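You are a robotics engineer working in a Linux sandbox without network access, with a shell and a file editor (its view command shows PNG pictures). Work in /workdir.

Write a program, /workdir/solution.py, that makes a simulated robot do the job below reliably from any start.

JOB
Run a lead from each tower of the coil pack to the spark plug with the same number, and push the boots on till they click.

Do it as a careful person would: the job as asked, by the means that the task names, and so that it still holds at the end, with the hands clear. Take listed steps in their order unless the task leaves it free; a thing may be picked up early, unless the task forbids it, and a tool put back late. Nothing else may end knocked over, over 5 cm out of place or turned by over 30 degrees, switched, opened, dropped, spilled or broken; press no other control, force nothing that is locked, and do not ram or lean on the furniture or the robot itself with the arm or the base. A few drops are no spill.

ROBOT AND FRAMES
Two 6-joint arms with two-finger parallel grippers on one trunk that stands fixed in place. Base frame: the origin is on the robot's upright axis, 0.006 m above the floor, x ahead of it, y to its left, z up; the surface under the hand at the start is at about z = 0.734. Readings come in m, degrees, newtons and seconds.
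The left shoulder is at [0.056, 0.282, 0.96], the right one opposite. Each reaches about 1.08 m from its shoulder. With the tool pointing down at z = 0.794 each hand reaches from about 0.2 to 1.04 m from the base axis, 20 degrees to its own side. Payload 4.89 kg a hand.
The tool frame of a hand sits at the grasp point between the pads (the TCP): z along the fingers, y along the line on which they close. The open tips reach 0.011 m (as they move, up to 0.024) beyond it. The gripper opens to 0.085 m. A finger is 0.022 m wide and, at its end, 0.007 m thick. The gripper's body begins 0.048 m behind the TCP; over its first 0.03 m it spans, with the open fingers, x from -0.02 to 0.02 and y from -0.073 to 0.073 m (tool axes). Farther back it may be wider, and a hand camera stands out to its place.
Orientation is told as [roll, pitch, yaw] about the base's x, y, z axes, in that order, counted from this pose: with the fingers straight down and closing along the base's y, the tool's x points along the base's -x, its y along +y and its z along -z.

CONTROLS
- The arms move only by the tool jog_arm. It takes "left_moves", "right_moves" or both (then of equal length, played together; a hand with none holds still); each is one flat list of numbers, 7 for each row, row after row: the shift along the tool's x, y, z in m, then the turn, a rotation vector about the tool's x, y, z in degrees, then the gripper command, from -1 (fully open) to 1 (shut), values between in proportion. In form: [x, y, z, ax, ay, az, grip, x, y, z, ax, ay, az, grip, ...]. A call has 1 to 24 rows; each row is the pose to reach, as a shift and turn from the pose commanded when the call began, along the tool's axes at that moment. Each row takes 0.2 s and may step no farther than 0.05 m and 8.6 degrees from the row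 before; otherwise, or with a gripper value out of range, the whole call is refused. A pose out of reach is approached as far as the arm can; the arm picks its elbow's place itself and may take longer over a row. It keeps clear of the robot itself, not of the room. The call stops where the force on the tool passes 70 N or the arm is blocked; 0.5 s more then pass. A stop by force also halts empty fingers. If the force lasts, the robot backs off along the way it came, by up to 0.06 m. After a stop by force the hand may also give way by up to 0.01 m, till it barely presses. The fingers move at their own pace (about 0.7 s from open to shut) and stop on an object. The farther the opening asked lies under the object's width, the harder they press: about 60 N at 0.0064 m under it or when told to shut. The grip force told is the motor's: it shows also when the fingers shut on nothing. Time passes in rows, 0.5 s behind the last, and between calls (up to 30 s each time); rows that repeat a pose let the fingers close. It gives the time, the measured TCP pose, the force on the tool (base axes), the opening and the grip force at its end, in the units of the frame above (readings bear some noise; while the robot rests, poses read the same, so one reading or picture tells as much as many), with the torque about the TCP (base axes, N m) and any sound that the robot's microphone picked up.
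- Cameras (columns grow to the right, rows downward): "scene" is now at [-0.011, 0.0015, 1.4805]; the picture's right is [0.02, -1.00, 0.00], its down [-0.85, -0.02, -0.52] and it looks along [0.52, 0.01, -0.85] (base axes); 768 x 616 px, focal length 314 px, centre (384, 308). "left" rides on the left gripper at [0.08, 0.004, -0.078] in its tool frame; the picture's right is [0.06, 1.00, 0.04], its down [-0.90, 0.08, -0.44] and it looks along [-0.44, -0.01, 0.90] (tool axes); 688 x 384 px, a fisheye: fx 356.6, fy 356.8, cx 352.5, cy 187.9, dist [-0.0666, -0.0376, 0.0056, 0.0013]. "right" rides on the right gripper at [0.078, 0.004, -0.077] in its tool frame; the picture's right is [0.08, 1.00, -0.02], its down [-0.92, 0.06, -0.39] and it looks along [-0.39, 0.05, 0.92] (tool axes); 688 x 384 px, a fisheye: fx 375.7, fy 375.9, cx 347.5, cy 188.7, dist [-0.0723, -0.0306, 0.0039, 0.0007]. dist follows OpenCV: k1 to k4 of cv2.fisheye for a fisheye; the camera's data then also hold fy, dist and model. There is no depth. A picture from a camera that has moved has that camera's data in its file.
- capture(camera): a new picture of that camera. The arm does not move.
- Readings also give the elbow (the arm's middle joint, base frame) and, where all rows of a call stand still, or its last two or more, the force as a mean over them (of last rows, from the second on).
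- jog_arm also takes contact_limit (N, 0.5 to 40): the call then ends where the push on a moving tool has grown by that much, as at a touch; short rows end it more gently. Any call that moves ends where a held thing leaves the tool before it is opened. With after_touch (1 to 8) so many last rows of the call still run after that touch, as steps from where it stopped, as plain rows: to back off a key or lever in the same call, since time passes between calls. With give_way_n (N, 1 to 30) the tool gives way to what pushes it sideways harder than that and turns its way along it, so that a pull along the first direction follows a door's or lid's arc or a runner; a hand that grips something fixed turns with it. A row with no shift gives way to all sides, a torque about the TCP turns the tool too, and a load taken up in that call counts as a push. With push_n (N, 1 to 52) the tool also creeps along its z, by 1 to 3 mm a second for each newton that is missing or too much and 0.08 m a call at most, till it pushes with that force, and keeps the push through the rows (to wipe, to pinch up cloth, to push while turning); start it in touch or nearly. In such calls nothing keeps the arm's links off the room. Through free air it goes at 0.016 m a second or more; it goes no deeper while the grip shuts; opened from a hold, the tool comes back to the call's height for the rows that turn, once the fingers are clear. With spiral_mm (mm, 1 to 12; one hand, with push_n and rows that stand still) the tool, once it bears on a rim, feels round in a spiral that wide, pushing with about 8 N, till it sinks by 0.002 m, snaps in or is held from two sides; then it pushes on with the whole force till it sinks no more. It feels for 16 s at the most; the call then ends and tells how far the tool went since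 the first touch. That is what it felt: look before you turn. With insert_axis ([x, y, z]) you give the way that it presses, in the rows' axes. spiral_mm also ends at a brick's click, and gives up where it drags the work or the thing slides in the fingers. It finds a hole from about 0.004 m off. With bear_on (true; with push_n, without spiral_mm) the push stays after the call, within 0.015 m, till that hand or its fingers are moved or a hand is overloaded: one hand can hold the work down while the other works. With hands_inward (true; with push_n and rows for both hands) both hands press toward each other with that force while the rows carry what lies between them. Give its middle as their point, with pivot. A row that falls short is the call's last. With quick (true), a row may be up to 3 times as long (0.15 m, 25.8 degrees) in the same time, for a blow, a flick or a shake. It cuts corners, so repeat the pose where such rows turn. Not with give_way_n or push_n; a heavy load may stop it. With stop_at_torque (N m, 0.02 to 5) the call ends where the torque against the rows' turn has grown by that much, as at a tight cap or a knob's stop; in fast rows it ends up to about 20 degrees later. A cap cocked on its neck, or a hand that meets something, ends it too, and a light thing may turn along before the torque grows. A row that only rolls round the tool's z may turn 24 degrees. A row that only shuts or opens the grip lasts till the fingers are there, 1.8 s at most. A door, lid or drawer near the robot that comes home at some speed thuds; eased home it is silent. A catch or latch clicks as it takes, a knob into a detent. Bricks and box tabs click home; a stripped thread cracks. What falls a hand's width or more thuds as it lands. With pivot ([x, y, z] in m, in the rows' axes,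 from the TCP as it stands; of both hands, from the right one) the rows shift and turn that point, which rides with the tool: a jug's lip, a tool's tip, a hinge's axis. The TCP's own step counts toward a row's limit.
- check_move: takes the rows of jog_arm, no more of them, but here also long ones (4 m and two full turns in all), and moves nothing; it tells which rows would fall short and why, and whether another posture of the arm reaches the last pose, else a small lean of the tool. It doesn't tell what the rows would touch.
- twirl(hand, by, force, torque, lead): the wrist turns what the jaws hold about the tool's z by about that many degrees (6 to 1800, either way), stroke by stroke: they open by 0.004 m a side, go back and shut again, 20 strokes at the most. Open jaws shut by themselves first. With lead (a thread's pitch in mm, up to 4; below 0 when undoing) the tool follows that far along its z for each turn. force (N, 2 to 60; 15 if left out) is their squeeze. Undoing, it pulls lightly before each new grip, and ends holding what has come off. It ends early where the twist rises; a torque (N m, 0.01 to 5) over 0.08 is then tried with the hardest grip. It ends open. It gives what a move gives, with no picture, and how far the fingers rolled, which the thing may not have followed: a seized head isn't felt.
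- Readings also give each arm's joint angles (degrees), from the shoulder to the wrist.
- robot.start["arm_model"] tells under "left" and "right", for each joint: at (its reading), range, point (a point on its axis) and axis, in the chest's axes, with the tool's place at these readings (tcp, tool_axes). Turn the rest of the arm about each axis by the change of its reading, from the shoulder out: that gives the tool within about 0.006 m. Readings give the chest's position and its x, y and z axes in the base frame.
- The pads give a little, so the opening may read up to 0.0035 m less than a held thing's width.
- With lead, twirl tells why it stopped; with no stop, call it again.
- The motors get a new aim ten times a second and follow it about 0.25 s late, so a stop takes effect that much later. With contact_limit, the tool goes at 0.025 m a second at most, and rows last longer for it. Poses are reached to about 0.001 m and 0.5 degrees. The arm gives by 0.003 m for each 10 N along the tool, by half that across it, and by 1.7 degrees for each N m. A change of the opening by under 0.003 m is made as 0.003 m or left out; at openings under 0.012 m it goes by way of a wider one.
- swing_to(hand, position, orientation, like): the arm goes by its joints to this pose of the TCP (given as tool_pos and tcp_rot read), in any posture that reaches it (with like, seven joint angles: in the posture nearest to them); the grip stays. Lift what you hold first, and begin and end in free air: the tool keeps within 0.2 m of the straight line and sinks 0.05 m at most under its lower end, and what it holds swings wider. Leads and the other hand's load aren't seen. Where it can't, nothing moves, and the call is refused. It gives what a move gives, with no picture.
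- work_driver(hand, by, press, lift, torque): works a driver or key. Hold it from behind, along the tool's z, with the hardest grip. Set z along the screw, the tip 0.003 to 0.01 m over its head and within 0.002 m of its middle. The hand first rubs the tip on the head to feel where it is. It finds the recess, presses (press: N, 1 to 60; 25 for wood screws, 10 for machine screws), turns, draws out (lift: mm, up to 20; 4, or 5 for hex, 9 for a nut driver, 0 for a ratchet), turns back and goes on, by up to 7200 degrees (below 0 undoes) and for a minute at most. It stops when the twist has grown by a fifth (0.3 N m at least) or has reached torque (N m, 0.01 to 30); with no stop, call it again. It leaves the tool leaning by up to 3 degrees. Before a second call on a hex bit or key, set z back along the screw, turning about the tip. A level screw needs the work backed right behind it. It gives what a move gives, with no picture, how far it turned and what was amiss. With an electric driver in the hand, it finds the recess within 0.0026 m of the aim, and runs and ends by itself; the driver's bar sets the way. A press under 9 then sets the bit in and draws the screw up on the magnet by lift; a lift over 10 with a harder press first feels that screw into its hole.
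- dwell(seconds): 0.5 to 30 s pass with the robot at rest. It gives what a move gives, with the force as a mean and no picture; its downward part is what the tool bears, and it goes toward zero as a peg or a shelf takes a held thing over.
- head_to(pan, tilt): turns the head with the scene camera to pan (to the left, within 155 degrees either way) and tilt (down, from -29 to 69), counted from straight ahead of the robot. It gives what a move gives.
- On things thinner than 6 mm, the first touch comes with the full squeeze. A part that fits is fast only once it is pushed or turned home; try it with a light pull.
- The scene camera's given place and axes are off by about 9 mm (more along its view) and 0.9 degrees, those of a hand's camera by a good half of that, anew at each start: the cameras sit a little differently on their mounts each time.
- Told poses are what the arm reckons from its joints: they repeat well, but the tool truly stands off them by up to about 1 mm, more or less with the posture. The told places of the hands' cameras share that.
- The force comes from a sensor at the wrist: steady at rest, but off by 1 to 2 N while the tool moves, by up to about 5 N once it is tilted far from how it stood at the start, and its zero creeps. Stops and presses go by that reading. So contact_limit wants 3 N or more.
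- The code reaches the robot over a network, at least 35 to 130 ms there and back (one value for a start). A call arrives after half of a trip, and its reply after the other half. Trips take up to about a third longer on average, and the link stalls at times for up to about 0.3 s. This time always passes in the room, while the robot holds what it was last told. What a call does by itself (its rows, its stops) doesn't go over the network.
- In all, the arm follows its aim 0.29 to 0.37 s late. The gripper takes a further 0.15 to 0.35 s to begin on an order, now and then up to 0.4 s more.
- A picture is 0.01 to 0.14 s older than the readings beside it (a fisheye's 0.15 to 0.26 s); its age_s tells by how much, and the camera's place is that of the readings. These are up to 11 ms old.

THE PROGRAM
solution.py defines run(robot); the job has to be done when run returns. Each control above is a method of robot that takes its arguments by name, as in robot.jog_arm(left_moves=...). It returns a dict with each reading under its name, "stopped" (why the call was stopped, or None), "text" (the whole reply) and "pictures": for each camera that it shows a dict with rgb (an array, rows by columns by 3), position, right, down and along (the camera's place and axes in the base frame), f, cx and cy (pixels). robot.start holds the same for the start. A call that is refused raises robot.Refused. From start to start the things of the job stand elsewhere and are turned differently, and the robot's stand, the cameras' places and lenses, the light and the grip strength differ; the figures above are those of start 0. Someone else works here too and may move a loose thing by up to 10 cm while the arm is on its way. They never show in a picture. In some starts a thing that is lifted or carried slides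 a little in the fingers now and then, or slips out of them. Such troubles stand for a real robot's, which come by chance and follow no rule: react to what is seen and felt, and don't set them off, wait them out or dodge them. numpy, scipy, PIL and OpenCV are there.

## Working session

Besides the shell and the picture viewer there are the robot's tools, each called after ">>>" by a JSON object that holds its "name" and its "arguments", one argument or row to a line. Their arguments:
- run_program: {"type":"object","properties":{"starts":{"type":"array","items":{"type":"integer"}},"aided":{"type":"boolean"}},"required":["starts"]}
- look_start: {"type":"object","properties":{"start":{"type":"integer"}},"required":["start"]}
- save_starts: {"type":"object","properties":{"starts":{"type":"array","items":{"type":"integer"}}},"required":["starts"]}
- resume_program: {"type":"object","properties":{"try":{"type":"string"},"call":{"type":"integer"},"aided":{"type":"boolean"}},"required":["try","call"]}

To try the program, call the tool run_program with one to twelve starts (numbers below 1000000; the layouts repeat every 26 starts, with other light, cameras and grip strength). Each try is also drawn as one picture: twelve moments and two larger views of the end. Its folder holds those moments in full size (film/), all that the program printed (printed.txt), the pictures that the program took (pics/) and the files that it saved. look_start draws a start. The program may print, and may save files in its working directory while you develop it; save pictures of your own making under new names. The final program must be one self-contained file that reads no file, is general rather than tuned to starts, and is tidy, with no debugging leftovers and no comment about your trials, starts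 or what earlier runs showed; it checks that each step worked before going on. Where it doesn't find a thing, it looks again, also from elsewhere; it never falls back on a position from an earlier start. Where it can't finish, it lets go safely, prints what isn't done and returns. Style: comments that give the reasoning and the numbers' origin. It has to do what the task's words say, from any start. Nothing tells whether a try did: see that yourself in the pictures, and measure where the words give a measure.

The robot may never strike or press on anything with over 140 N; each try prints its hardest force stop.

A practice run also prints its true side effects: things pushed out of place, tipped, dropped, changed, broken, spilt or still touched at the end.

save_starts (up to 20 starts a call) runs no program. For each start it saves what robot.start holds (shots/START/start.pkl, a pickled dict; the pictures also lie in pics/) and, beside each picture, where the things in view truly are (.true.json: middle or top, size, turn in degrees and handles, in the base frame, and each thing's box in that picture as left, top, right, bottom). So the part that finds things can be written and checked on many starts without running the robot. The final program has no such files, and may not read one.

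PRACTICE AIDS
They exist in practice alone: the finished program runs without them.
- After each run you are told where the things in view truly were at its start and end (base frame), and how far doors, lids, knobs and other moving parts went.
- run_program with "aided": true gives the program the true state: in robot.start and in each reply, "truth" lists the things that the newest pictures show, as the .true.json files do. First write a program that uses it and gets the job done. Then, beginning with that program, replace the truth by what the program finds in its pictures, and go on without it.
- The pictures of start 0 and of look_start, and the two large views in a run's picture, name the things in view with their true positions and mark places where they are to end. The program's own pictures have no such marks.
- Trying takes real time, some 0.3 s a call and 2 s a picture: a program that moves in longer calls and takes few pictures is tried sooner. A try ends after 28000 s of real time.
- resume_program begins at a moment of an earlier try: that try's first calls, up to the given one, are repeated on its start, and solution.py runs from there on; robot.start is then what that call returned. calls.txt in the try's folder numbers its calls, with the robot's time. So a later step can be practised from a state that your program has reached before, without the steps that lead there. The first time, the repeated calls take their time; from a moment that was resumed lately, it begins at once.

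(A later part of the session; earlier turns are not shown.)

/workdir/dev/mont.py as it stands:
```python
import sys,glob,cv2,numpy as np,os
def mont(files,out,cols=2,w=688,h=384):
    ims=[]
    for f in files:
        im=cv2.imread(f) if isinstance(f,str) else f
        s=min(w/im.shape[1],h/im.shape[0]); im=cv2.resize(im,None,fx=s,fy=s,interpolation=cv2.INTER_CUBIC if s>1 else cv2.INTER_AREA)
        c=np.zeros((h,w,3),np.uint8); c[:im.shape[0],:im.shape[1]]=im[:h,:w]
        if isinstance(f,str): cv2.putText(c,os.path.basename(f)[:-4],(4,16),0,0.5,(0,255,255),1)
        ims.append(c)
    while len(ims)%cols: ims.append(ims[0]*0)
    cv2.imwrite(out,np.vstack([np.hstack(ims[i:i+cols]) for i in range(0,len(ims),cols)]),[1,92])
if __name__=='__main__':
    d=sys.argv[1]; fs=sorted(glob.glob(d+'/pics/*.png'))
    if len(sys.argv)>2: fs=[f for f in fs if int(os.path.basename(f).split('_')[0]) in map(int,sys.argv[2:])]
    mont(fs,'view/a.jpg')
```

```bash
cd /workdir && sed -n '331,$p' parts/60_work.py; cat dev/tail.py dev/ed.py dev/t21.py dev/lib.py
```

```text
        idle = {hand: rig.force(hand) for hand in HANDS}
        for hand in HANDS:
            self.tried.add((hand, number))
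            self.fast.discard((hand, number))
            if not self.start_boot(hand, self.posts[hand, number], idle[hand]):
                return False
        for hand in filter(self.holds, HANDS):
            self.seat(hand, number, idle[hand])
        return True

    def depth(self, hand, post):
        """How far the held boot's mouth is past the post's tip."""
        position, axes = self.rig.pose(hand)
        return (position + axes @ self.held[hand].mouth - post)[0] + POST_TIP

    def advance(self, hand, by, idle):
        """Push on, giving way to side forces (0.2 to 0.3 mm for each N), which only add friction."""
        load = self.rig.force(hand) - idle
        self.rig.nudge(hand, np.r_[by, np.clip(load[1:] * (0.00015, 0.00025), -0.002, 0.002)])
        return -(self.rig.force(hand) - idle)[0]

    def start_boot(self, hand, post, idle):
        """Slip the boot 12 mm over the post. One camera is least sure of its height, so that varies."""
        rig = self.rig
        for rise in (0.0, 0.003, -0.003, 0.006, -0.006):
            if rise:
                rig.nudge(hand, -(self.depth(hand, post) + 0.011) * X, rows=3)
                rig.move({hand: self.tool_pose_for(hand, post + (-POST_TIP - 0.004, 0, rise))}, 0.004)
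            push = 0.0
            while push < 14 and self.holds(hand):
                push = self.advance(hand, 0.004, idle)
                log("start", hand, round(self.depth(hand, post) * 1e3, 1), rig.force(hand) - idle, ((rig.pose(hand)[0] + rig.pose(hand)[1] @ self.held[hand].mouth - post)[1:] * 1e3).round(1))
                if self.depth(hand, post) > 0.011:
                    return self.holds(hand)
            if not self.holds(hand):
                break
        return False

    def seat(self, hand, number, idle):
        """Push a started boot till it clicks, and try it with a light pull."""
        rig, post = self.rig, self.posts[hand, number]
        clicks, push = rig.clicks, 0.0
        for _ in range(40):
            # The click comes up to 2 mm short of the seat, so one more step follows it. Far past
            # the seat it is the fingers that slide. The arm gives 0.15 mm for each N, so steps
            # are cut to stay under the 70 N at which the robot would stop by itself.
            last = rig.clicks > clicks
            push = self.advance(hand, min(0.0025, (64 - push) * 0.00015), idle)
            log("seat", hand, round(self.depth(hand, post) * 1e3, 1), rig.force(hand) - idle)
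            if last or push > 60 or rig.reply["stopped"] \
                    or self.depth(hand, post) > POST_TIP - POST_SEAT + 0.006:
                break
        rig.relax(hand)
        log("seated", hand, rig.clicks - clicks, round(push), round(self.depth(hand, post) * 1e3, 1), rig.force(hand) - idle)
        if rig.clicks == clicks:
            return
        depth = self.depth(hand, post)
        for _ in range(8):
            pull = -self.advance(hand, -0.001, idle)
            if self.depth(hand, post) < depth - 0.003:
                break
            if pull > 3:
                self.fast.add((hand, number))
                print(f"{POST_NAME[hand]} {number}: clicked on and stood a pull of {pull:.0f} N")
                break
        rig.relax(hand)

    def push_home(self, hand, number):
        """Seat a boot that is on only part of the way. From behind, it can't slide in the fingers."""
        boot = self.on_posts[hand, number]
        if self.take({hand: Grip(hand, boot.tail - (FINGER_HALF_WIDTH + 0.002) * X, 0.0)}):
            self.held[hand] = boot.in_frame(*self.rig.pose(hand))
            self.seat(hand, number, self.rig.force(hand))

    def pull_off(self, hand, number):
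        """Take a lead that hangs by one boot off its post, to fit it again from the start."""
        boot = self.on_posts[hand, number]
        if self.take({hand: Grip(hand, boot.centre, 0.0, boot=boot)}):
            self.fast.discard((hand, number))
            self.held[hand] = boot.in_frame(*self.rig.pose(hand))
            idle = self.rig.force(hand)
            for _ in range(25):
                if self.advance(hand, -0.003, idle) < -58:
                    break
                if self.depth(hand, self.posts[hand, number]) < 0:
                    return self.lay_down(CABLE_LENGTHS[1])
            self.rig.relax(hand)

    # ----- the whole job -----

    def number_for(self, lead):
        """The short lead spans only the nearest pair of posts, so no other may take that pair."""
        numbers = sorted(DIGITS, key=lambda n: norm(self.posts["left", n] - self.posts["right", n]))
        for number in numbers[:1] if lead.length < np.mean(CABLE_LENGTHS) else numbers[1:]:
            if ("left", number) not in self.on_posts:
                return number
        return None

    def next_step(self, scene, impatient):
        """Do the one thing that the survey calls for; False if it shows nothing that can be done."""
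        for hand, number in sorted(self.on_posts):
            if any((other, number) not in self.on_posts for other in HANDS):
                self.pull_off(hand, number)
                return True
            if (hand, number) not in self.fast:
                self.push_home(hand, number)
                return True
        lead, grips, poses = scene.next_step(impatient) or (None, None, None)
        log("step", lead and scene.loose.index(lead), grips and [(h, g.point.round(3), round(g.yaw), g.tilt, bool(g.boot)) for h, g in grips.items()], poses and [(p.round(3)[:2], round(heading(-a[:, 0]))) for p, a in poses.values()])
        if poses:
            (self.carry if len(grips) == 2 else self.drag)(scene, lead, grips, poses)
        elif lead and self.number_for(lead):
            self.fit_lead(scene, lead, grips, self.number_for(lead))
        else:
            return False
        return True

    def undone(self):
        return [f"{POST_NAME[hand]} {number}" for number in DIGITS for hand in HANDS
                if (hand, number) not in self.fast.intersection(self.on_posts)]

    def work(self):
        scene = self.survey(self.set_up())
        fewest, idle_rounds, searches = len(self.undone()), 0, 0
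        while self.undone():
            # Clearing a tangle takes up to ten rounds before the first lead goes on.
            if idle_rounds == 20:
                raise GiveUp("no headway")
            searches = 0 if self.next_step(scene, impatient=idle_rounds >= 13) else searches + 1
            if searches == 3:
                raise GiveUp("no lead was found that a hand can take")
            self.let_go()
            scene = self.survey(self.pictures(SURVEY_VIEWS + SEARCH_VIEWS * bool(searches)))
            idle_rounds = 0 if len(self.undone()) < fewest else idle_rounds + 1
            fewest = min(fewest, len(self.undone()))


def run(robot):
    fitter = Fitter(robot)
    try:
        fitter.work()
        print("done: all four leads are clicked on at both ends")
    except (GiveUp, robot.Refused) as reason:
        print(f"not finished ({reason}); no boot is fast on: {', '.join(fitter.undone())}")
        fitter.let_go()


# ======================= development only =======================
import pickle, time, resource
np.set_printoptions(precision=4, suppress=True, linewidth=200, legacy="1.25")
def log(*a): print("  .", *a)
def _instrument():
    T0=time.time(); N=[0]; S={}
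    jog=Rig.jog
    def jog2(self,rows,**o):
        r=jog(self,rows,**o)
        ex=[l for l in self.reply['text'].split('\n') if not l.startswith(('left','right','chest','head','time','stops so'))]
        if self.reply['stopped'] or ex: log('REPLY',self.reply['time_s'],str(self.reply['stopped'])[:110],[e[:150] for e in ex if not e.startswith('stopped')],[(h,self.pose(h)[0],self.force(h).round(1),self.width(h)) for h in rows])
        return r
    Rig.jog=jog2
    move=Rig.move
    def move2(self,goals,*a,**o):
        r=move(self,goals,*a,**o)
        if not r: log('MOVE FAILED',self.reply['time_s'],[(h,g[0],self._way_to(h,g).round(3)) for h,g in goals.items()])
        return r
    Rig.move=move2
    init=BenchMap.__init__
    def init2(self,cameras,clear): init(self,cameras,clear); S['bench']=self
    BenchMap.__init__=init2
    lih=Fitter.look_in_hand; H=[]
    rp=Rig.raw_picture
    def rp2(self,name):
        o=self.robot.capture(camera=name); S['raw']=Camera(name,o['pictures'][name]); S['truth']=o.get('truth'); return S['raw']
    Rig.raw_picture=rp2
    def lih2(self,hand):
        g=self.held.get(hand); r=lih(self,hand); p,R=self.rig.pose(hand); t=None
        if S['truth']:
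            t=[(((np.array(x['centre'])-self.rig.origin)@self.rig.axes)-p)@R for x in S['truth'] if x['name']=='lead boot']
            t=min(t,key=norm) if t else None; log('   true',t)
        H.append(dict(cam=r[0][0].__dict__,guess=g and (g.centre,g.axis,g.size),width=self.rig.width(hand),true=t,time=self.rig.reply['time_s']))
        pickle.dump(H,open('hand.pkl','wb')); return r
    Fitter.look_in_hand=lih2
    survey=Fitter.survey
    def survey2(self,*a,**k):
        sc=survey(self,*a,**k); M=S.pop('bench'); n=N[0]; N[0]+=1
        print('=== survey',n,'robot',round(self.rig.reply['time_s']),'real',round(time.time()-T0),'MB',resource.getrusage(0).ru_maxrss//1024)
        for l in sc.fitted+sc.loose: log('F' if l in sc.fitted else 'L',round(l.length,3),getattr(l,'info',''),[(b.centre.round(3),round(heading(b.axis))) if b else None for b in l.boots.values()])
        im=np.dstack([-M.grey[4],M.cable*np.clip(M.height/.04,0,1),M.cable]); im=np.ascontiguousarray(np.clip(im*255,0,255).astype(np.uint8))
        for k,l in enumerate(sc.fitted+sc.loose):
            col=[(255,255,255),(0,255,0),(255,255,0),(255,128,255)][k%4]
            cv2.polylines(im,[(M.cells(l.course)[:,::-1]*8).astype(np.int32)],False,col,1,shift=3)
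            for b in l.boots.values():
                if b: cv2.polylines(im,[cv2.convexHull((M.cells(b.place(b.RIMS))[:,::-1]*8).astype(np.int32))],True,col,1,shift=3)
        cv2.imwrite(f'map{n:02d}.png',im[250:20:-1,::-1])
        pickle.dump(dict(cams=[c.__dict__ for c in M.cameras],clear=M.clear,origin=self.rig.origin,axes=self.rig.axes,mount=self.rig.mount_error,state={k:v for k,v in self.__dict__.items() if k in('posts','edges','tried','fast','visits','strangers')}),open(f'survey{n:02d}.pkl','wb'))
        return sc
    Fitter.survey=survey2
_instrument()

_run=run
def run(robot):
    pickle.dump(robot.start,open('start.pkl','wb'))
    try: _run(robot)
    finally: print(' '*2500+'.')
def sub(f,a,b):
    s=open(f).read(); assert s.count(a)==1,(f,a,s.count(a)); open(f,'w').write(s.replace(a,b))
def between(f,a,b,new):
    s=open(f).read(); i=s.index(a); j=s.index(b,i) if b else len(s); open(f,'w').write(s[:i]+new+s[j:])
H='parts/10_head.py'; R='parts/20_rig.py'; E='parts/30_engine.py'; LB='parts/35_labels.py'; B='parts/40_boots.py'; L='parts/45_leads.py'; P='parts/50_plan.py'; W='parts/60_work.py'
exec(open('/workdir/dev/lib.py').read())
def cable_end(camera,boot):
    marks=np.arange(-0.015,0.015,0.0002)
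    strip=boot.tail-marks[:,None,None]*boot.axis+np.outer((-.001,0,.001),Y)
    red=camera.sample(log_colours(camera.rgb,1.5),strip).mean(1)@(1,-.5,-.5)
    g=red[8:]-red[:-8]
    return marks[4+g.argmax()],g.max()
for f in sorted(glob.glob('runs/0[12][05-9]_*/hand.pkl')):
    H=pickle.load(open(f,'rb')); o=[]; first={}
    for k,h in enumerate(H):
        c=cam_from(h['cam'])
        if h['guess'] is None or ('args' in h and h['args'][0][0]<.004): first[c.name]=c; continue
        g=Boot(*h['guess']); a,b=cable_end(first[c.name],g),cable_end(c,g); o.append(f"{(b[0]-a[0])*1e3:.1f}"+(f'[{k}]' if abs(b[0]-a[0])>.0011 else '')+('?' if min(a[1],b[1])<.3 else ''))
    print(f[5:-9],*o)
import glob,pickle,os,sys,time
for _f in sorted(glob.glob('/workdir/parts/*.py')): exec(compile(open(_f).read(),_f,'exec'))
sys.path.insert(0,'/workdir/dev')
from mont import mont
np.set_printoptions(precision=4,suppress=True,linewidth=180)
def log(*a): print("  .",*a)
class Fake:
    def __init__(s,start): s.start=start
def cam_from(d):
    c=Camera.__new__(Camera); c.__dict__.update(d); return c
def data_path(s):
    return sorted(glob.glob(f'/workdir/runs/0[01]?_start{s}/data.pkl'))[-1]
def load(s,recal=False):
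    D=pickle.load(open(data_path(s),'rb'))
    rig=Rig(Fake(D['start'])); rig.origin,rig.axes=D['origin'],D['axes']
    raws=[cam_from(d) for d in D['raws']]
    c=f'/workdir/cache/cal{s}.pkl'
    if recal or not os.path.exists(c):
        b=calibrate(rig,raws); pickle.dump((rig.origin,rig.axes,rig.mount_error,b),open(c,'wb'))
    rig.origin,rig.axes,rig.mount_error,b=pickle.load(open(c,'rb'))
    return rig,raws,D['truth'],b
def true_leads(truth,rig=None):
    f=(lambda p:(np.array(p)-rig.origin)@rig.axes) if rig else np.array
    out=[]; B=[f(x['centre']) for x in truth if x['name']=='lead boot']
    for x in truth:
        if x['name']=='plug lead':
            e=[]
            for c in (f(x['corners'][0]),f(x['corners'][2])):
                b=min(B,key=lambda b:abs(np.linalg.norm(b-c)-.026)); e.append((b,unit(b-c)))
            out.append(sorted(e,key=lambda q:-q[0][1]))
    return out
def load2(s):
    rig,raws,truth,b=load(s); rig.origin,rig.axes,pl,pr=pickle.load(open(f'/workdir/cache/frame{s}.pkl','rb'))
    return rig,[rig.corrected(r) for r in raws],true_leads(truth,rig),(b-rig.origin)@rig.axes
def survey_of(run,n):
    D=pickle.load(open(f'/workdir/runs/{run}/survey{n:02d}.pkl','rb')); D['cams']=[cam_from(c) for c in D['cams']]; return D
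```

```bash
cd /workdir && cat parts/40_boots.py parts/45_leads.py
```

```text
# ---------------------------------------------------------------------------------------------
# Seeing boots and cables
# ---------------------------------------------------------------------------------------------

class Boot:
    """A cylinder that ends in a cone at the cable. Its axis points from that tail to the mouth."""
    RIMS = np.array([(x, radius * np.cos(angle), radius * np.sin(angle))
                     for x, radius in ((BOOT_HALF, 0.0084), (-0.0163, 0.0084), (-BOOT_HALF, 0.0052))
                     for angle in np.linspace(0, 2 * np.pi, 32, endpoint=False)])

    def __init__(self, centre, axis, size=1.0):
        self.centre, self.axis, self.size = np.asarray(centre, float), unit(axis), size
        side = unit(np.cross(Z, self.axis))
        self.axes = np.column_stack([self.axis, side, np.cross(self.axis, side)])
        self.mouth, self.tail = self.place(np.outer((1, -1), BOOT_HALF * X))

    def place(self, own_points):
        return self.centre + self.size * own_points @ self.axes.T

    def changed(self, change):
        """Shifted along, across and up, swung and tipped (radians), and grown by these six."""
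        return Boot(self.centre + self.axes @ change[:3], self.axes @ (1, *change[3:5]),
                    self.size + change[5])

    def in_frame(self, origin, axes):
        return Boot((self.centre - origin) @ axes, self.axis @ axes, self.size)

    def covers(self, centres):
        """Whether boots with these centres would take up this one's place."""
        own = (centres - self.centre) @ self.axes
        return np.all(np.abs(own) < (0.04, 0.013, 0.025), axis=-1)

    def outline(self, camera):
        """Points round the silhouette, in the boot's own axes, and its outward normals there."""
        pixels = camera.project(self.place(self.RIMS))
        hull = cv2.convexHull(pixels.astype(np.float32), returnPoints=False).ravel()
        hull = np.r_[hull, hull[0]]
        sides = np.diff(pixels[hull], axis=0)
        run = np.r_[0, np.cumsum(norm(sides))]
        marks = (np.arange(80) + 0.5) / 80 * run[-1]
        points = np.column_stack([np.interp(marks, run, column) for column in self.RIMS[hull].T])
        return points, unit(sides[np.searchsorted(run, marks) - 1])[:, ::-1] * (1, -1)


def fit_boot(guess, views, freedom, searches):
    """Fit a boot's silhouette to the dark-to-bright edges in views of (camera, clear mask).

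    `freedom` tells how far each of the six terms of Boot.changed may go, `searches` how far (m)
    edges are sought in each pass. Returns the boot and the share of its outline that was found.
    """
    if not views:
        return guess, 0.0
    greys = [log_colours(camera.rgb.mean(-1), 0.7) for camera, _ in views]
    change = np.zeros(6)

    def offsets(terms):
        boot = guess.changed(terms)
        return np.concatenate([((camera.project(boot.place(points)) - pixels) * normals).sum(-1)
                               for camera, points, pixels, normals in edges])

    for search in searches:
        edges, visible, boot = [], 0, guess.changed(change)
        for (camera, clear), grey in zip(views, greys):
            points, normals = boot.outline(camera)
            pixels = camera.project(boot.place(points))
            per_metre = camera.focal[0] / max(norm(boot.centre - camera.pos), 0.05)
            steps = np.arange(-search * per_metre - 1, search * per_metre + 1, 0.25)
            across = pixels[:, None] + steps[:, None] * normals[:, None]
            rise = read_pixels(grey, across + normals[:, None]) \
                - read_pixels(grey, across - normals[:, None])
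            rise *= read_pixels(clear, across) > 0.99
            seen = read_pixels(clear, pixels) > 0.99
            use = seen & (rise.max(1) > 0.1)
            visible += seen.sum()
            # Normals are scaled so that offsets count in halves of a millimetre.
            edges.append((camera, points[use], across[use, rise[use].argmax(1)],
                          normals[use] / (per_metre * 0.0005)))
        change = least_squares(lambda terms: np.r_[np.arcsinh(offsets(terms) * 2) / 2, terms / freedom],
                               change, x_scale=freedom, loss="soft_l1", max_nfev=15).x
    return guess.changed(change), (np.abs(offsets(change)) < 2.5).sum() / max(visible, 25)


@functools.cache
def engine_boxes():
    """The cylinder head, its cover, the coil pack, the chart behind it, and the posts."""
    boxes = [((0.0, -0.172, 0.015), (0.14, 0.172, 0.112)),
             ((0.004, -0.16, 0.112), (0.14, 0.16, 0.165)),
             ((0.0, -0.402, 0.04), (0.06, -0.238, 0.103)),
             ((0.075, -0.7, 0.0), (0.3, -0.14, 0.285))]
    for hand in HANDS:
        for post in row_of_labels(0, ROW_MIDDLE[hand], POST_HEIGHT, 0, ROW_PITCH[hand]):
            boxes += [(post - (length, radius, radius), post + (0, radius, radius))
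                      for length, radius in ((POST_TIP, 0.005), (POST_SEAT, 0.011))]
    return np.array(boxes)


class BenchMap:
    """Where cable and boots lie, and how high, from pictures taken all over the bench.

    At its true height a thing covers one place in every picture; at other heights the pictures
    disagree. That also rids the map of the floor beyond the bench's edge.
    """
    CELL = 0.002
    CORNER = np.array([-0.44, -0.80])
    SHAPE = (260, 660)
    LEVELS = [0.003 * k for k in range(-1, 28)]

    def __init__(self, cameras, clear):
        self.cameras, self.clear = cameras, clear
        self.grid = level_grid(*(low + np.arange(count) * self.CELL
                                 for low, count in zip(self.CORNER, self.SHAPE)), 0.0)
        self.flats = [self._flatten(camera) for camera in cameras]
        self.orange, self.grey = np.zeros((2, len(self.LEVELS), *self.SHAPE), np.float32)
        for k, z in enumerate(self.LEVELS):
            votes, grey, views = cv2.split(sum(self._lift(camera, flat, z)
                                               for camera, flat in zip(cameras, self.flats)))
            views += 0.1
            self.grey[k] = grey / views
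            # A single picture must not decide, so it counts for a third.
            self.orange[k] = np.maximum(votes, 0) / views * np.clip(views / 1.5 - 0.4, 0, 1)
        self.cable, self.height = self._from_above()

    def cells(self, points):
        return (np.asarray(points)[..., :2] - self.CORNER) / self.CELL

    def read(self, layer, points):
        return read_pixels(layer, self.cells(points)[..., ::-1])

    def cable_points(self):
        return (self.grid + self.height[..., None] * Z)[self.cable > 0.5]

    def _flatten(self, camera):
        """The picture laid on the bench, as layers: its vote for cable, its grey, what it sees."""
        pixels = camera.project(self.grid)
        seen = (read_pixels(self.clear[camera.name], pixels) > 0.99).astype(np.float32)
        for low, high in engine_boxes():
            rays = box_points(low, high, 1.0) - camera.pos
            shadow = camera.pos + rays * camera.pos[2] / np.maximum(-rays[:, 2:], 0.02)
            cv2.fillConvexPoly(seen, cv2.convexHull(self.cells(shadow)[:, ::-1].astype(np.int32)), 0)
        colours = read_pixels(log_colours(camera.rgb, 0.8), pixels)
        bench = (seen > 0) & (self.grid[..., 0] > -0.3)
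        if bench.any():
            colours -= np.median(colours[bench], axis=0)
        # Against the bench, cable is redder by 0.3 to 0.5 and a boot darker by 0.3 to 1.1.
        # Orange votes for cable and bare bench against it; a boot, which may hide it, abstains.
        grey = np.clip(colours.mean(-1), -1.2, 0.1)
        orange = np.clip((colours @ np.float32([1, -0.5, -0.5]) - 0.11) / 0.12, 0, 1)
        bare = np.clip((grey + 0.6) / 0.3, 0.3, 1) * (1 - orange)
        return np.dstack([orange - bare, grey * (1 - orange), np.ones_like(seen)]) * seen[..., None]

    def _lift(self, camera, flat, z, back=False):
        """A flat picture as it falls on the level z instead: shrunk toward the camera's foot."""
        shrink = (1 - z / camera.pos[2]) ** (-1 if back else 1)
        row, column = self.cells(camera.pos) * (1 - shrink)
        return cv2.warpAffine(flat, np.array([[shrink, 0, column], [0, shrink, row]]),
                              self.SHAPE[::-1])

    def _from_above(self):
        """Cable and its height as maps.

        Sight lines to different cables also meet in empty air. So a place counts only if, from
        some camera, no likelier place lies on its sight line; the bench's level wins a tie.
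        """
        likely = {z: cv2.GaussianBlur(level, (0, 0), 1.0) * (1 - 2 * abs(z - 0.003))
                  for z, level in zip(self.LEVELS, self.orange)}
        unexplained = [(flat[..., 0] > 0) * (1 - functools.reduce(np.maximum, (
            self._lift(camera, likely[z], z, back=True) for z in self.LEVELS)))
            for camera, flat in zip(self.cameras, self.flats)]
        likeliest = functools.reduce(np.maximum, likely.values()) + 1e-6
        cable, height, weights = np.zeros((3, *self.SHAPE), np.float32)
        for z, orange in zip(self.LEVELS, self.orange):
            rival = 1 - np.max([self._lift(camera, rest, z)
                                for camera, rest in zip(self.cameras, unexplained)], 0)
            orange = orange * np.clip(2 - (rival - likely[z]) / 0.1, 0, 1)
            weight = (likely[z] / likeliest) ** 16 * (orange + 0.01) + 1e-9
            cable += weight * orange
            height += weight * z
            weights += weight
        return cable / weights, height / weights

    def find_boots(self):
        """Dark bars of a boot's size that continue a cable, confirmed by their outlines."""
        tails = self.cable_points()
        tails[:, 2] = np.maximum(tails[:, 2], BOOT_RADIUS)
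        body = level_grid(np.arange(0.014, 0.053, 0.006), [-0.006, 0.006], 0.0).reshape(-1, 3)
        rim = np.r_[body * (1, 2.2, 1), level_grid([0.06], [-0.006, 0.0, 0.006], 0.0)[0]]
        body = np.r_[body, np.outer([0.005, 0.008, 0.011, 0.05], X)]
        guesses = []
        for yaw in range(0, 360, 10):
            axes = turn(yaw=yaw)
            ends = tails[(self.read(self.cable, tails - 0.006 * axes[:, 0]) > 0.4)
                         & (self.read(self.cable, tails + 0.016 * axes[:, 0]) < 0.5)]
            contrast = self._mean_of(self.grey, ends, rim @ axes.T) \
                - self._mean_of(self.grey, ends, body @ axes.T)
            guesses += [(value, *(end + (BOOT_HALF + 0.001) * axes[:, 0]), *axes[:, 0])
                        for value, end in zip(contrast, ends) if value > 0.2]
        guesses = np.reshape(sorted(guesses, reverse=True), (-1, 7))
        fits = []
        while len(guesses) and len(fits) < 40:
            guess = Boot(guesses[0, 1:4], guesses[0, 4:])
            fits.append(fit_boot(guess, self.views_of(guess), (0.004,) * 3 + (0.2, 0.2, 0.01),
                                 (0.005, 0.002)))
            fits[-1][0].info = (guesses[0, 0], fits[-1][1])
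            guesses = guesses[~(guess.covers(guesses[:, 1:4]) & (guesses[:, 4:] @ guess.axis > 0))]
        boots = []
        for boot, found in sorted(fits, key=lambda fit: -fit[1]):
            if found > 0.7 and abs(boot.size - 1) < 0.13 \
                    and not any(other.covers(boot.centre) for other in boots):
                boots.append(boot)
        return boots

    def boot_on(self, post):
        """The boot that sits on a post, fully or part of the way; None if there is none.

        Black on the dark engine, it is told by where its cable ends on the post's axis.
        """
        tails = post - np.outer(POST_SEAT + 2 * BOOT_HALF + np.arange(-6, 26) / 1000, X)
        stretch = np.outer(np.arange(1, 7) / 1000, X)
        step = np.max([self._mean_of(self.orange, tails + aside, -stretch)
                       - self._mean_of(self.orange, tails + aside, stretch)
                       for aside in box_points((0, -0.002, -0.002), (0, 0.002, 0.002), 0.002)], 0)
        log("on post", post, tails[step.argmax()][0].round(3), step.max().round(2))
        return Boot(tails[step.argmax()] + BOOT_HALF * X, X) if step.max() > 0.35 else None

    def _mean_of(self, volume, places, offsets):
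        points = places[:, None] + offsets
        level = np.interp(points[..., 2], self.LEVELS, np.arange(len(self.LEVELS)))
        return ndimage.map_coordinates(volume, [level, *np.moveaxis(self.cells(points), -1, 0)],
                                       order=1).mean(1)

    def views_of(self, boot):
        """The pictures that show most of a boot."""
        views = []
        for camera, flat in zip(self.cameras, self.flats):
            rays = np.linspace(boot.tail, boot.mouth, 8) - camera.pos
            if self.read(flat, camera.pos - rays * camera.pos[2] / rays[:, 2:])[:, 2].mean() > 0.6:
                views.append((camera, self.clear[camera.name]))
        return views


class Lead:
    """A cable's course (points 5 mm apart) from left to right, and its boots (None if unseen)."""

    def __init__(self, course, boots):
        order = 1 if course[0, 1] > course[-1, 1] else -1
        run = np.r_[0, np.cumsum(norm(np.diff(course[::order, :2], axis=0)))]
        marks = np.linspace(0, run[-1], int(run[-1] / 0.005) + 2)
        self.course = np.column_stack([np.interp(marks, run, c) for c in course[::order].T])
        self.length = run[-1]
        self.boots = dict(zip(HANDS, boots[::order]))
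        # The centres of the left and the right boot; an unseen one continues the cable.
        self.ends = np.array([
            boot.centre if boot else course[0] + BOOT_HALF * unit(course[0] - course[:8][-1])
            for boot, course in zip(self.boots.values(), (self.course, self.course[::-1]))])
        left, right = (np.linspace(tail, 2 * end - tail, 11)[1:]
                       for end, tail in zip(self.ends, self.course[[0, -1]]))
        self.line = np.vstack([left[::-1], self.course, right])     # from mouth to mouth

    def lies_under(self, other):
        """Whether the other lead crosses over this one: the upper rises toward a crossing."""
        gap, nearest = cKDTree(other.line[:, :2]).query(self.line[:, :2])
        offset = other.line[nearest] - self.line
        side = np.cross(unit(np.gradient(self.line, axis=0)), offset)[:, 2]
        for run in ndimage.find_objects(ndimage.label(gap < 0.035)[0]):
            beside = offset[run][np.abs(side[run]) > 0.008]
            if gap[run].min() < 0.006 and side[run].min() < -0.004 and side[run].max() > 0.004 \
                    and beside[:, 2].sum() > 0:
                return True
        return False

    def misfit(self, covered, bench):
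        """How unlike a real lead this is: by its length, by gaps in the cable, and by kinks."""
        gap = 0.005 * np.sum(bench.read(covered, self.course) < 0.3)
        stretch = np.min(np.abs(self.length - np.array(CABLE_LENGTHS)))
        ways = [-boot.axis for boot in [self.boots["left"]] if boot]
        ways += list(np.diff(self.course[::4], axis=0))
        ways += [boot.axis for boot in [self.boots["right"]] if boot]
        bends = wrap(np.diff([heading(way) for way in ways]))
        self.info = (round(self.length, 3), round(gap, 3), round(np.sum((bends / 40) ** 2), 1))
        return 2 * np.log1p((stretch / 0.008) ** 2) + gap / 0.01 + np.sum((bends / 40) ** 2)


class Tracer:
    """Follows cables through the map as cheapest paths."""

    def __init__(self, bench, boots):
        self.bench = bench
        # A cable may run on unseen under a boot or under the engine.
        self.covered = np.maximum(cv2.GaussianBlur(bench.cable, (0, 0), 1.0),
                                  np.float32(0.35) * (bench.grid[..., 0] > 0))
        for boot in boots:
            self.covered = np.maximum(self.covered,
                                      np.float32(0.35) * boot.covers(bench.grid + boot.centre * Z))
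        near = ndimage.distance_transform_edt(bench.cable < 0.5) * bench.CELL < 0.035
        self.points = bench.grid[near]
        self.on_cable = bench.cable[near] > 0.5
        self.tree = cKDTree(self.points)
        toll = 1 + 12 * (1 - self.covered[near]) ** 2
        a, b = self.tree.query_pairs(2.3 * bench.CELL, output_type="ndarray").T
        self.graph = sparse.csr_matrix((norm(self.points[a] - self.points[b]) * (toll[a] + toll[b]),
                                        (a, b)), shape=(len(toll),) * 2)

    def _paths_from(self, point):
        return dijkstra(self.graph, directed=False, indices=self.tree.query(point * (1, 1, 0))[1],
                        return_predecessors=True)

    def course(self, start, end):
        before = self._paths_from(start)[1]
        nodes = [self.tree.query(end * (1, 1, 0))[1]]
        while before[nodes[-1]] >= 0:
            nodes.append(before[nodes[-1]])
        course = np.vstack([start, self.points[nodes[::-1]], end])
        heights = self.bench.read(self.bench.height * (self.bench.cable > 0.3), course)
        course[:, 2] = np.maximum(ndimage.median_filter(heights, 9), CABLE_RADIUS)
        return ndimage.gaussian_filter1d(course, 1.5, axis=0, mode="nearest")

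    def stray(self, leads):
        """Which nodes lie on cable that none of these leads accounts for."""
        known = np.vstack([lead.course for lead in leads] + [X]) * (1, 1, 0)
        return self.on_cable & (cKDTree(known).query(self.points)[0] > 0.015) \
            & (self.points[:, 0] > -0.31) & (self.points[:, 1] < 0.4)

    def farthest(self, start, among):
        """The far end of the cable that begins here; each gap on the way counts against a node."""
        gain = norm(self.points - start) - self._paths_from(start)[0] / 8
        return self.points[np.argmax(np.where(among, gain, gain - 1))]


def find_leads(bench, boots, finished, barred):
    """Pair the boots up into leads, so that all of them together fit the map best.

    `finished` holds pairs of boots that are known to be joined. `barred(a, b)` tells whether a
    pull has shown two boots not to be. Returns the finished leads and the others.
    """
    tracer = Tracer(bench, boots + [boot for pair in finished for boot in pair])
    fitted = [Lead(tracer.course(a.tail, b.tail), (a, b)) for a, b in finished]
    options = {}
    for a, b in itertools.combinations(boots, 2):
        if not barred(a, b):
            lead = Lead(tracer.course(a.tail, b.tail), (a, b))
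            options[a, b] = (lead.misfit(tracer.covered, bench), lead)

    @functools.cache
    def best(rest):
        if not rest:
            return 0.0, []
        cost, leads = best(rest[1:])
        choices = [(cost + 10, leads)]      # the price of leaving a boot unpaired
        for other in rest[1:]:
            if (rest[0], other) in options:
                own_cost, lead = options[rest[0], other]
                cost, leads = best(tuple(boot for boot in rest[1:] if boot is not other))
                choices.append((cost + own_cost, leads + [lead]))
        return min(choices, key=lambda choice: choice[0])

    leads = list(best(tuple(boots))[1])
    # Where a boot is hidden under the engine, its cable is followed as far as it shows.
    single = [boot for boot in boots if not any(boot in lead.boots.values() for lead in leads)]
    for boot in single + [None]:
        stray = tracer.stray(fitted + leads)
        if stray.sum() > 100 and len(fitted + leads) < 4:
            inmost = tracer.points[stray][np.argsort(tracer.points[stray, 1])[stray.sum() // 2]]
            start = boot.tail if boot else tracer.farthest(inmost, stray)
            lead = Lead(tracer.course(start, tracer.farthest(start, stray)), (boot, None))
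            if lead.length > 0.1:
                leads.append(lead)
    return fitted, leads
```

```bash
cd /workdir && cat dev/t10.py dev/t9.py dev/resume.py dev/short.sh dev/maps.py dev/x.py; ls runs | tail -30; sh dev/short.sh 020_start26 020_start35 020_start30 | cut -c1-220
```

```text
exec(open('/workdir/dev/lib.py').read())
np.set_printoptions(precision=3,legacy='1.25')
V='-v' in sys.argv
if not V:
    def log(*a): pass
posts={(h,n):np.array([0,y,.06]) for h,ns,ys in (('left',(1,2,3,4),(.12,.04,-.04,-.12)),('right',(1,4,2,3),(-.26,-.3,-.34,-.38))) for n,y in zip(ns,ys)}
ims=[]
def draw(F,sc,txt):
    im=np.zeros((150,430,3),np.uint8); f=lambda p:((np.array([.45,.04])-np.asarray(p)[...,1::-1])*380*8).astype(np.int32)
    g=level_grid(np.arange(-.35,0,.002),np.arange(-.7,.45,.002),0); c=g[np.abs(sc.needed.clearance(g))<.001]; q=f(c)//8; im[q[:,1],q[:,0]]=90
    cv2.line(im,f([sc.edges[0],.45])//8,f([sc.edges[0],-.7])//8,(90,90,90))
    for l in F:
        col=[(255,255,255),(0,255,0),(255,255,0),(255,128,255)][l.k]
        cv2.polylines(im,[f(l.line)],False,col,1,16,3); cv2.polylines(im,[f(l.line[1:9]),f(l.line[-9:-1])],False,col,5,16,3)
    cv2.putText(im,txt,(2,12),0,.42,(0,255,255)); ims.append(im)
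for s in map(int,[a for a in sys.argv[1:] if a[0]!='-']):
    rig,cams,L,b=load2(s); d,B=pickle.load(open(f'cache/M{s}.pkl','rb')); M=BenchMap.__new__(BenchMap); M.__dict__=d; B=[Boot(c,a,z*1.06) for c,a,z in B]
    t=time.time(); _,F=find_leads(M,B,[],lambda a,b:False); edges=np.percentile(b,1,axis=0)[:2]-.012
    M.cable=M.cable*0
    for k,l in enumerate(F): l.k=k
    visits=[]; out=[]
    sc=Scene(rig,posts,edges,M,[],F,visits); und=[(a.k,c.k) for a in F for c in F if a is not c and a.lies_under(c)]; draw(F,sc,f'{s} under {und}')
    drawn=False
    for it in range(14):
        sc=Scene(rig,posts,edges,M,[],F,visits); st=sc.next_step(False)
        if st is None: out.append('STUCK' if F else ''); break
        l,G,P=st
        if P is None:
            if not drawn: draw(F,sc,' '.join(out)); drawn=True
            F=[o for o in F if o is not l]; out.append(f'F{l.k}'); continue
        h,g=next(iter(G.items())); R=P[h][1]@g.axes.T; piv=np.mean([q.point for q in G.values()],0)
        visits+=[q.point for q in G.values()]
        line=P[h][0]+(l.line-g.position)@R.T; arms=(l.line-piv)*(1,1,0)
        if len(G)==1:
            line=sc.dragged(piv*(1,1,0),arms,((P[h][0]+R@(g.point-g.position)-piv)*(1,1,0))[None],heading(R[:,0]))[0][0]
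        if V: print('drag',h,g.point,round(g.yaw),g.tilt,bool(g.boot),P[h][0]-g.position,round(heading(R[:,0])))
        if any(g.tilt): out.append(str(g.tilt).replace(' ',''))
        line[:,2]=.0035+.001*it+.004
        n=Lead(line[10:-10],[Boot(line[5]*(1,1,0)+.009*Z,line[0]-line[10]),Boot(line[-6]*(1,1,0)+.009*Z,line[-1]-line[-11])]); n.k=l.k
        F=[n if o is l else o for o in F]; out.append(('d' if len(G)==1 else 'P')+str(l.k))
    if not drawn: draw(F,sc,' '.join(out))
    print(s,round(time.time()-t),und,' '.join(out),flush=True)
mont(ims,'view/b.jpg' if '-b' in sys.argv else 'view/a.jpg',4,430,150)
exec(open('/workdir/dev/lib.py').read())
ims=[]
for s in map(int,sys.argv[1:]):
    rig,cams,L,b=load2(s); clear={h:rig.clear_view(h,FULL_OPEN) for h in HANDS}
    M=BenchMap(cams[12:],clear); B=M.find_boots(); t=time.time(); _,F=find_leads(M,B,[],lambda a,b:False)
    out=[]
    for l in F:
        ids=[[k for k,T in enumerate(L) for e in T if norm((e[0]-q.centre)[:2])<.01][:1] if q else None for q in l.boots.values()]
        out.append(('ok' if ids[0]==ids[1] else str(ids))+' '+' '.join(map(str,getattr(l,'info',[round(l.length,3)]))))
    print(s,len(B),round(time.time()-t,1),' | '.join(out))
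    del M.flats,M.grey,M.cameras; pickle.dump((M.__dict__,[(q.centre,q.axis,q.size) for q in B]),open(f'cache/M{s}.pkl','wb'))

def resumed(robot,run_name,n):
    """Fitter as it was after survey n of an earlier try."""
    import glob
    now=robot.start; s=int(run_name.split('start')[1])
    p=f'/workdir/runs/{run_name}/start.pkl'
    start=pickle.load(open(p,'rb')) if glob.glob(p) else pickle.load(open(sorted(glob.glob(f'/workdir/runs/0[01]?_start{s}/data.pkl'))[-1],'rb'))['start']
    class Proxy:
        def __getattr__(self,k): return start if k=='start' else getattr(robot,k)
    F=Fitter(Proxy()); D=pickle.load(open(f'/workdir/runs/{run_name}/survey{n:02d}.pkl','rb'))
    F.rig.reply=now; F.rig.origin,F.rig.axes,F.rig.mount_error=D['origin'],D['axes'],D['mount']; F.__dict__.update(D['state'])
    return F
for r in "$@"; do echo "##### $r"; sh dev/brief.sh runs/$r 400 | grep -v " L \|widths\|moves\|ready" | sed "s/=== survey \([0-9]*\) robot \([0-9]*\) real \([0-9]*\) MB \([0-9]*\)/#\1 t\2/; s/'//g; s/ True/ B/g; s/ False/ c/g; s/0\././g; s/ \]/]/g; s/\[ /[/g; s/^ \. //; s/seated \(.\)[a-z]* \([0-9-]* [0-9-]* [0-9.-]*\).*/s\1 \2;/" | tr '\n' ' ' | sed 's/ #/\n#/g' | cut -c1-${W:-330}; echo; done
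import sys,glob; sys.path.insert(0,'/workdir/dev')
from mont import mont
f=sorted(glob.glob(f'/workdir/runs/{sys.argv[1]}/map*.png'))
if len(sys.argv)>2: f=f[int(sys.argv[2]):int(sys.argv[3])+1]
mont(f,'/workdir/view/'+(sys.argv[4] if len(sys.argv)>4 else 'a')+'.jpg',3,560,196)

def run(robot):
    F=resumed(robot,'015_start19',0); rig=F.rig; rig.opening['left']=0
    def pic():
        o=robot.capture(camera='scene'); robot.capture(camera='left'); log([((np.array(x['centre'])-rig.origin)@rig.axes).round(3).tolist() for x in o['truth'] if x['name']=='lead boot'])
    pic(); rig.set_opening({'left':.028}); pic()
    p,R=rig.pose('left')
    rig.move({'left':(p-.095*R[:,2],R)},.015); pic()
    rig.move({'left':(p-.17*R[:,2],R)},.04); pic()
    print(' '*2500+'.')
012_start23
013_start24
014_start1
014_start11
014_start2
014_start7
015_start0
015_start1
015_start10
015_start12
015_start19
015_start2
015_start3
015_start4
015_start5
015_start6
015_start8
015_start9
016_start9
017_start9
018_start14
019_start19
020_start26
020_start27
020_start29
020_start30
020_start31
020_start32
020_start35
020_start44
##### 020_start26
#0 t36 step 0 [left [-.167 .088 .01] 105 [0 0] c] [[-.177 .148] 105]
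#1 t91 step 0 [left [-.19 .193 .009] 107 0 0 B right [-.117 -.337 .009] -84 0 0 B] [[-.153 .155] 97 [-.174 -.379] -94]
#2 t142 step 0 [right [-.246 -.444 .009] -71 [-16 0] B] [[-.141 -.541] -61] REPLY 173.6 None [heard: thud thud] [right [-.1363 -.5385 .0495] [.9 .1 -.5] .0564]
#3 t191 step 1 [left [-.259 .252 .009] 112 [16 0] B] [[-.164 .272] 82]
#4 t240 step 1 [left [-.171 .273 .009] 84 0 0 B right [-.216 -.261 .009] -96 0 0 B] [[-.168 .29] 79 [-.259 -.238] -101]
#5 t290 step 1 [left [-.079 -.019 .004] 115 [0 0] c] [[-.219 -.079] 120]
#6 t342 step 2 [left [-.168 .291 .009] 80 0 0 B right [-.259 -.237 .009] -100 0 0 B] [[-.168 .351] 80 [-.259 -.177] -100]
#7 t393 step 0 [right [-.129 -.24 .011] -72 [0 0] B] [[-.129 -.26] -97]
#8 t438 step 0 [right [-.128 -.26 .009] -88 [0 0] B] [[-.128 -.28] -118]
#9 t484 step 1 [left [-.125 .089 .009] 77 0 0 B right [-.129 -.281 .009] -98 0 0 B] [[-.128 .162] 62 [-.226 -.194] -113]
#10 t536 step 0 [left [-.158 .008 .004] 96 [0 0] c] [[-.078 .088] 81]
#11 t584 step 2 [left [-.007 .227 .012] 44 [-16 0] B] [[-.091 .289] 64]
#12 t632 step 0 [left [-.06 .229 .009] 85 0 0 B right [-.157 -.297 .009] -101 0 0 B] [[-.265 .085] 110 [-.131 -.433] -76]
#13 t686 step 0 [left [-.265 .086 .01] 110 0 0 B right [-.133 -.433 .009] -77 0 0 B] None sl 1 31 31.0; sr 1 32 28.8;
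#14 t788 step 0 [left [-.162 .029 .004] 94 [0 0] c] [[-.182 .049] 89]
#15 t833 step 0 [left [-.08 .298 .009] 51 0 0 B right [-.208 -.047 .009] -115 0 0 B] [[-.171 .126] 61 [-.237 -.236] -105]
#16 t885 step 0 [left [-.171 .127 .009] 61 0 0 B right [-.236 -.235 .009] -104 0 0 B] None sl 1 32 3.2; sr 1 47 29.0;
#17 t990 step 0 [left [-.168 .351 .009] 80 0 0 B right [-.259 -.176 .009] -100 0 0 B] None sl 1 57 3.5; sr 1 42 29.6;
#18 t1100 step None None None
#19 t1128 step None None None
#20 t1159 step None None None not finished no lead was found that a hand can take; no boot is fast on: plug 2 tower 2 

##### 020_start35
#0 t33 step 2 [left [-.103 .108 .009] -107 [0 10] B] [[-.074 .285] -107]
#1 t91 step 1 [left [-.073 .29 .009] 75 0 0 B right [-.121 -.24 .018] -92 0 0 B] [[-.245 .062] 95 [-.109 -.453] -72]
#2 t142 step 2 [left [-.189 -.096 .004] 105 [0 0] c] [[-.269 -.096] 105] REPLY 158.0 stopped in row 4 left hand: CONTACT [] [left [-.1885 -.0961 .0243] [-.1 .4 .6] .0203]
#3 t189 step 2 [left [-.304 -.007 .009] 106 0 0 B right [-.144 -.517 .008] -73 0 0 B] [[-.284 -.087] 106 [-.124 -.597] -73]
#4 t239 step 1 [left [-.297 .05 .009] 113 [8 0] B] [[-.235 .07] 103]
#5 t285 step 1 [left [-.238 .07 .009] 102 0 0 B right [-.112 -.45 .008] -72 0 0 B] None the boot has slid in the right hand sl 1 15 29.5; sr 1 22 29.9;
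#6 t378 step 1 [left [-.299 -.093 .01] 113 0 0 B right [-.136 -.601 .01] -76 0 0 B] [[-.289 -.113] 113 [-.126 -.621] -76]
#7 t427 step 1 [left [-.289 -.113 .01] 112 0 0 B right [-.126 -.62 .011] -74 0 0 B] None sl 1 36 29.5; sr 1 31 28.6;
#8 t526 step None None None
#9 t553 step None None None
#10 t586 step None None None not finished no lead was found that a hand can take; no boot is fast on: plug 2 tower 2 plug 4 tower 4 

##### 020_start30
#0 t35 step 0 [left [-.104 .014 .01] 56 [0 0] c] [[-.144 .034] 66]
#1 t86 step 0 [left [-.129 .077 .009] 72 0 0 B right [-.125 -.443 .009] -76 0 0 B] [[-.268 .021] 92 [-.086 -.467] -56]
#2 t136 step 0 [right [-.021 -.466 .008] 80 [0 0] B] [[-.121 -.506] 105]
#3 t185 step 2 [left [-.068 -.193 .01] 59 [0 0] c] [[-.138 -.193] 74]
#4 t229 step 2 [left [-.133 -.148 .009] 82 0 0 B right [-.156 -.52 .009] -90 0 0 B] None sl 1 22 29.1; sr 1 23 29.0;
#5 t323 step 0 [left [-.27 .02 .009] 96 0 0 B right [-.088 -.471 .009] -56 0 0 B] None the boot has slid in the left hand sl 0 62 25.7; sr 1 14 29.1;
#6 t418 REPLY 437.5 None [heard: pop] [right [-.0667 -.3791 .0771] [.2 .6 .6] .0175] laying the lead down to take it anew REPLY 447.8 None [heard: thud] [right [-.1002 -.3784 .195] [-.3 .4 -.2] .0175]
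#7 t484 step 1 [left [-.128 -.057 .009] 75 0 0 B right [-.22 -.579 .009] -93 0 0 B] [[-.141 .146] 80 [-.187 -.382] -88]
#8 t534 step 0 [left [-.208 .148 .009] 83 0 0 B right [-.236 -.384 .009] -92 0 0 B] [[-.068 .227] 63 [-.276 -.264] -112]
#9 t586 step 1 [left [-.071 .227 .008] 66 0 0 B right [-.282 -.262 .009] -111 0 0 B] [[-.062 .216] 71 [-.23 -.29] -106]
#10 t635 step 0 [left [-.073 .173 .009] 70 [-5 0] c] [[-.075 .193] 90]
#11 t677 step 2 [left [-.321 -.125 .009] 28 [0 0] B] [[-.281 -.165] 58]
#12 t719 step 2 [left [-.281 -.166 .009] 47 [0 0] B] [[-.251 -.186] 72]
#13 t761 step 2 [left [-.143 .287 .011] 134 0 0 B right [-.252 -.187 .009] -122 0 0 B] None sl 1 19 28.1; sr 1 25 28.8;
#14 t858 step 1 [left [-.095 .094 .007] 78 [0 0] c] [[-.085 .194] 83]
#15 t904 step 1 [right [-.294 -.224 .011] 41 [0 0] B] [[-.274 -.244] 51]
#16 t944 step 1 [left [-.044 .234 .011] 74 0 0 B right [-.257 -.251 .009] -120 0 0 B] None sl 1 18 28.4; sr 1 24 29.1;
#17 t1038 step 0 [left [-.139 .146 .009] 80 0 0 B right [-.188 -.383 .009] -90 0 0 B] None sl 1 15 29.7; sr 1 20 29.4;
#18 t1128 done: all four leads are clicked on at both ends 
```

```bash
cd /workdir && nproc && free -g | head -2 && python dev/maps.py 020_start26 0 11 && python dev/maps.py 020_start35 0 10 b; ls runs/020_start35 | head -50
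```

```text
2
               total        used        free      shared  buff/cache   available
Mem:               3           0           3           0           0           3
calls.txt
film
film.png
hand.pkl
map00.png
map01.png
map02.png
map03.png
map04.png
map05.png
map06.png
map07.png
map08.png
map09.png
map10.png
pics
printed.txt
solution.py
start.pkl
survey00.pkl
survey01.pkl
survey02.pkl
survey03.pkl
survey04.pkl
survey05.pkl
survey06.pkl
survey07.pkl
survey08.pkl
survey09.pkl
survey10.pkl
```

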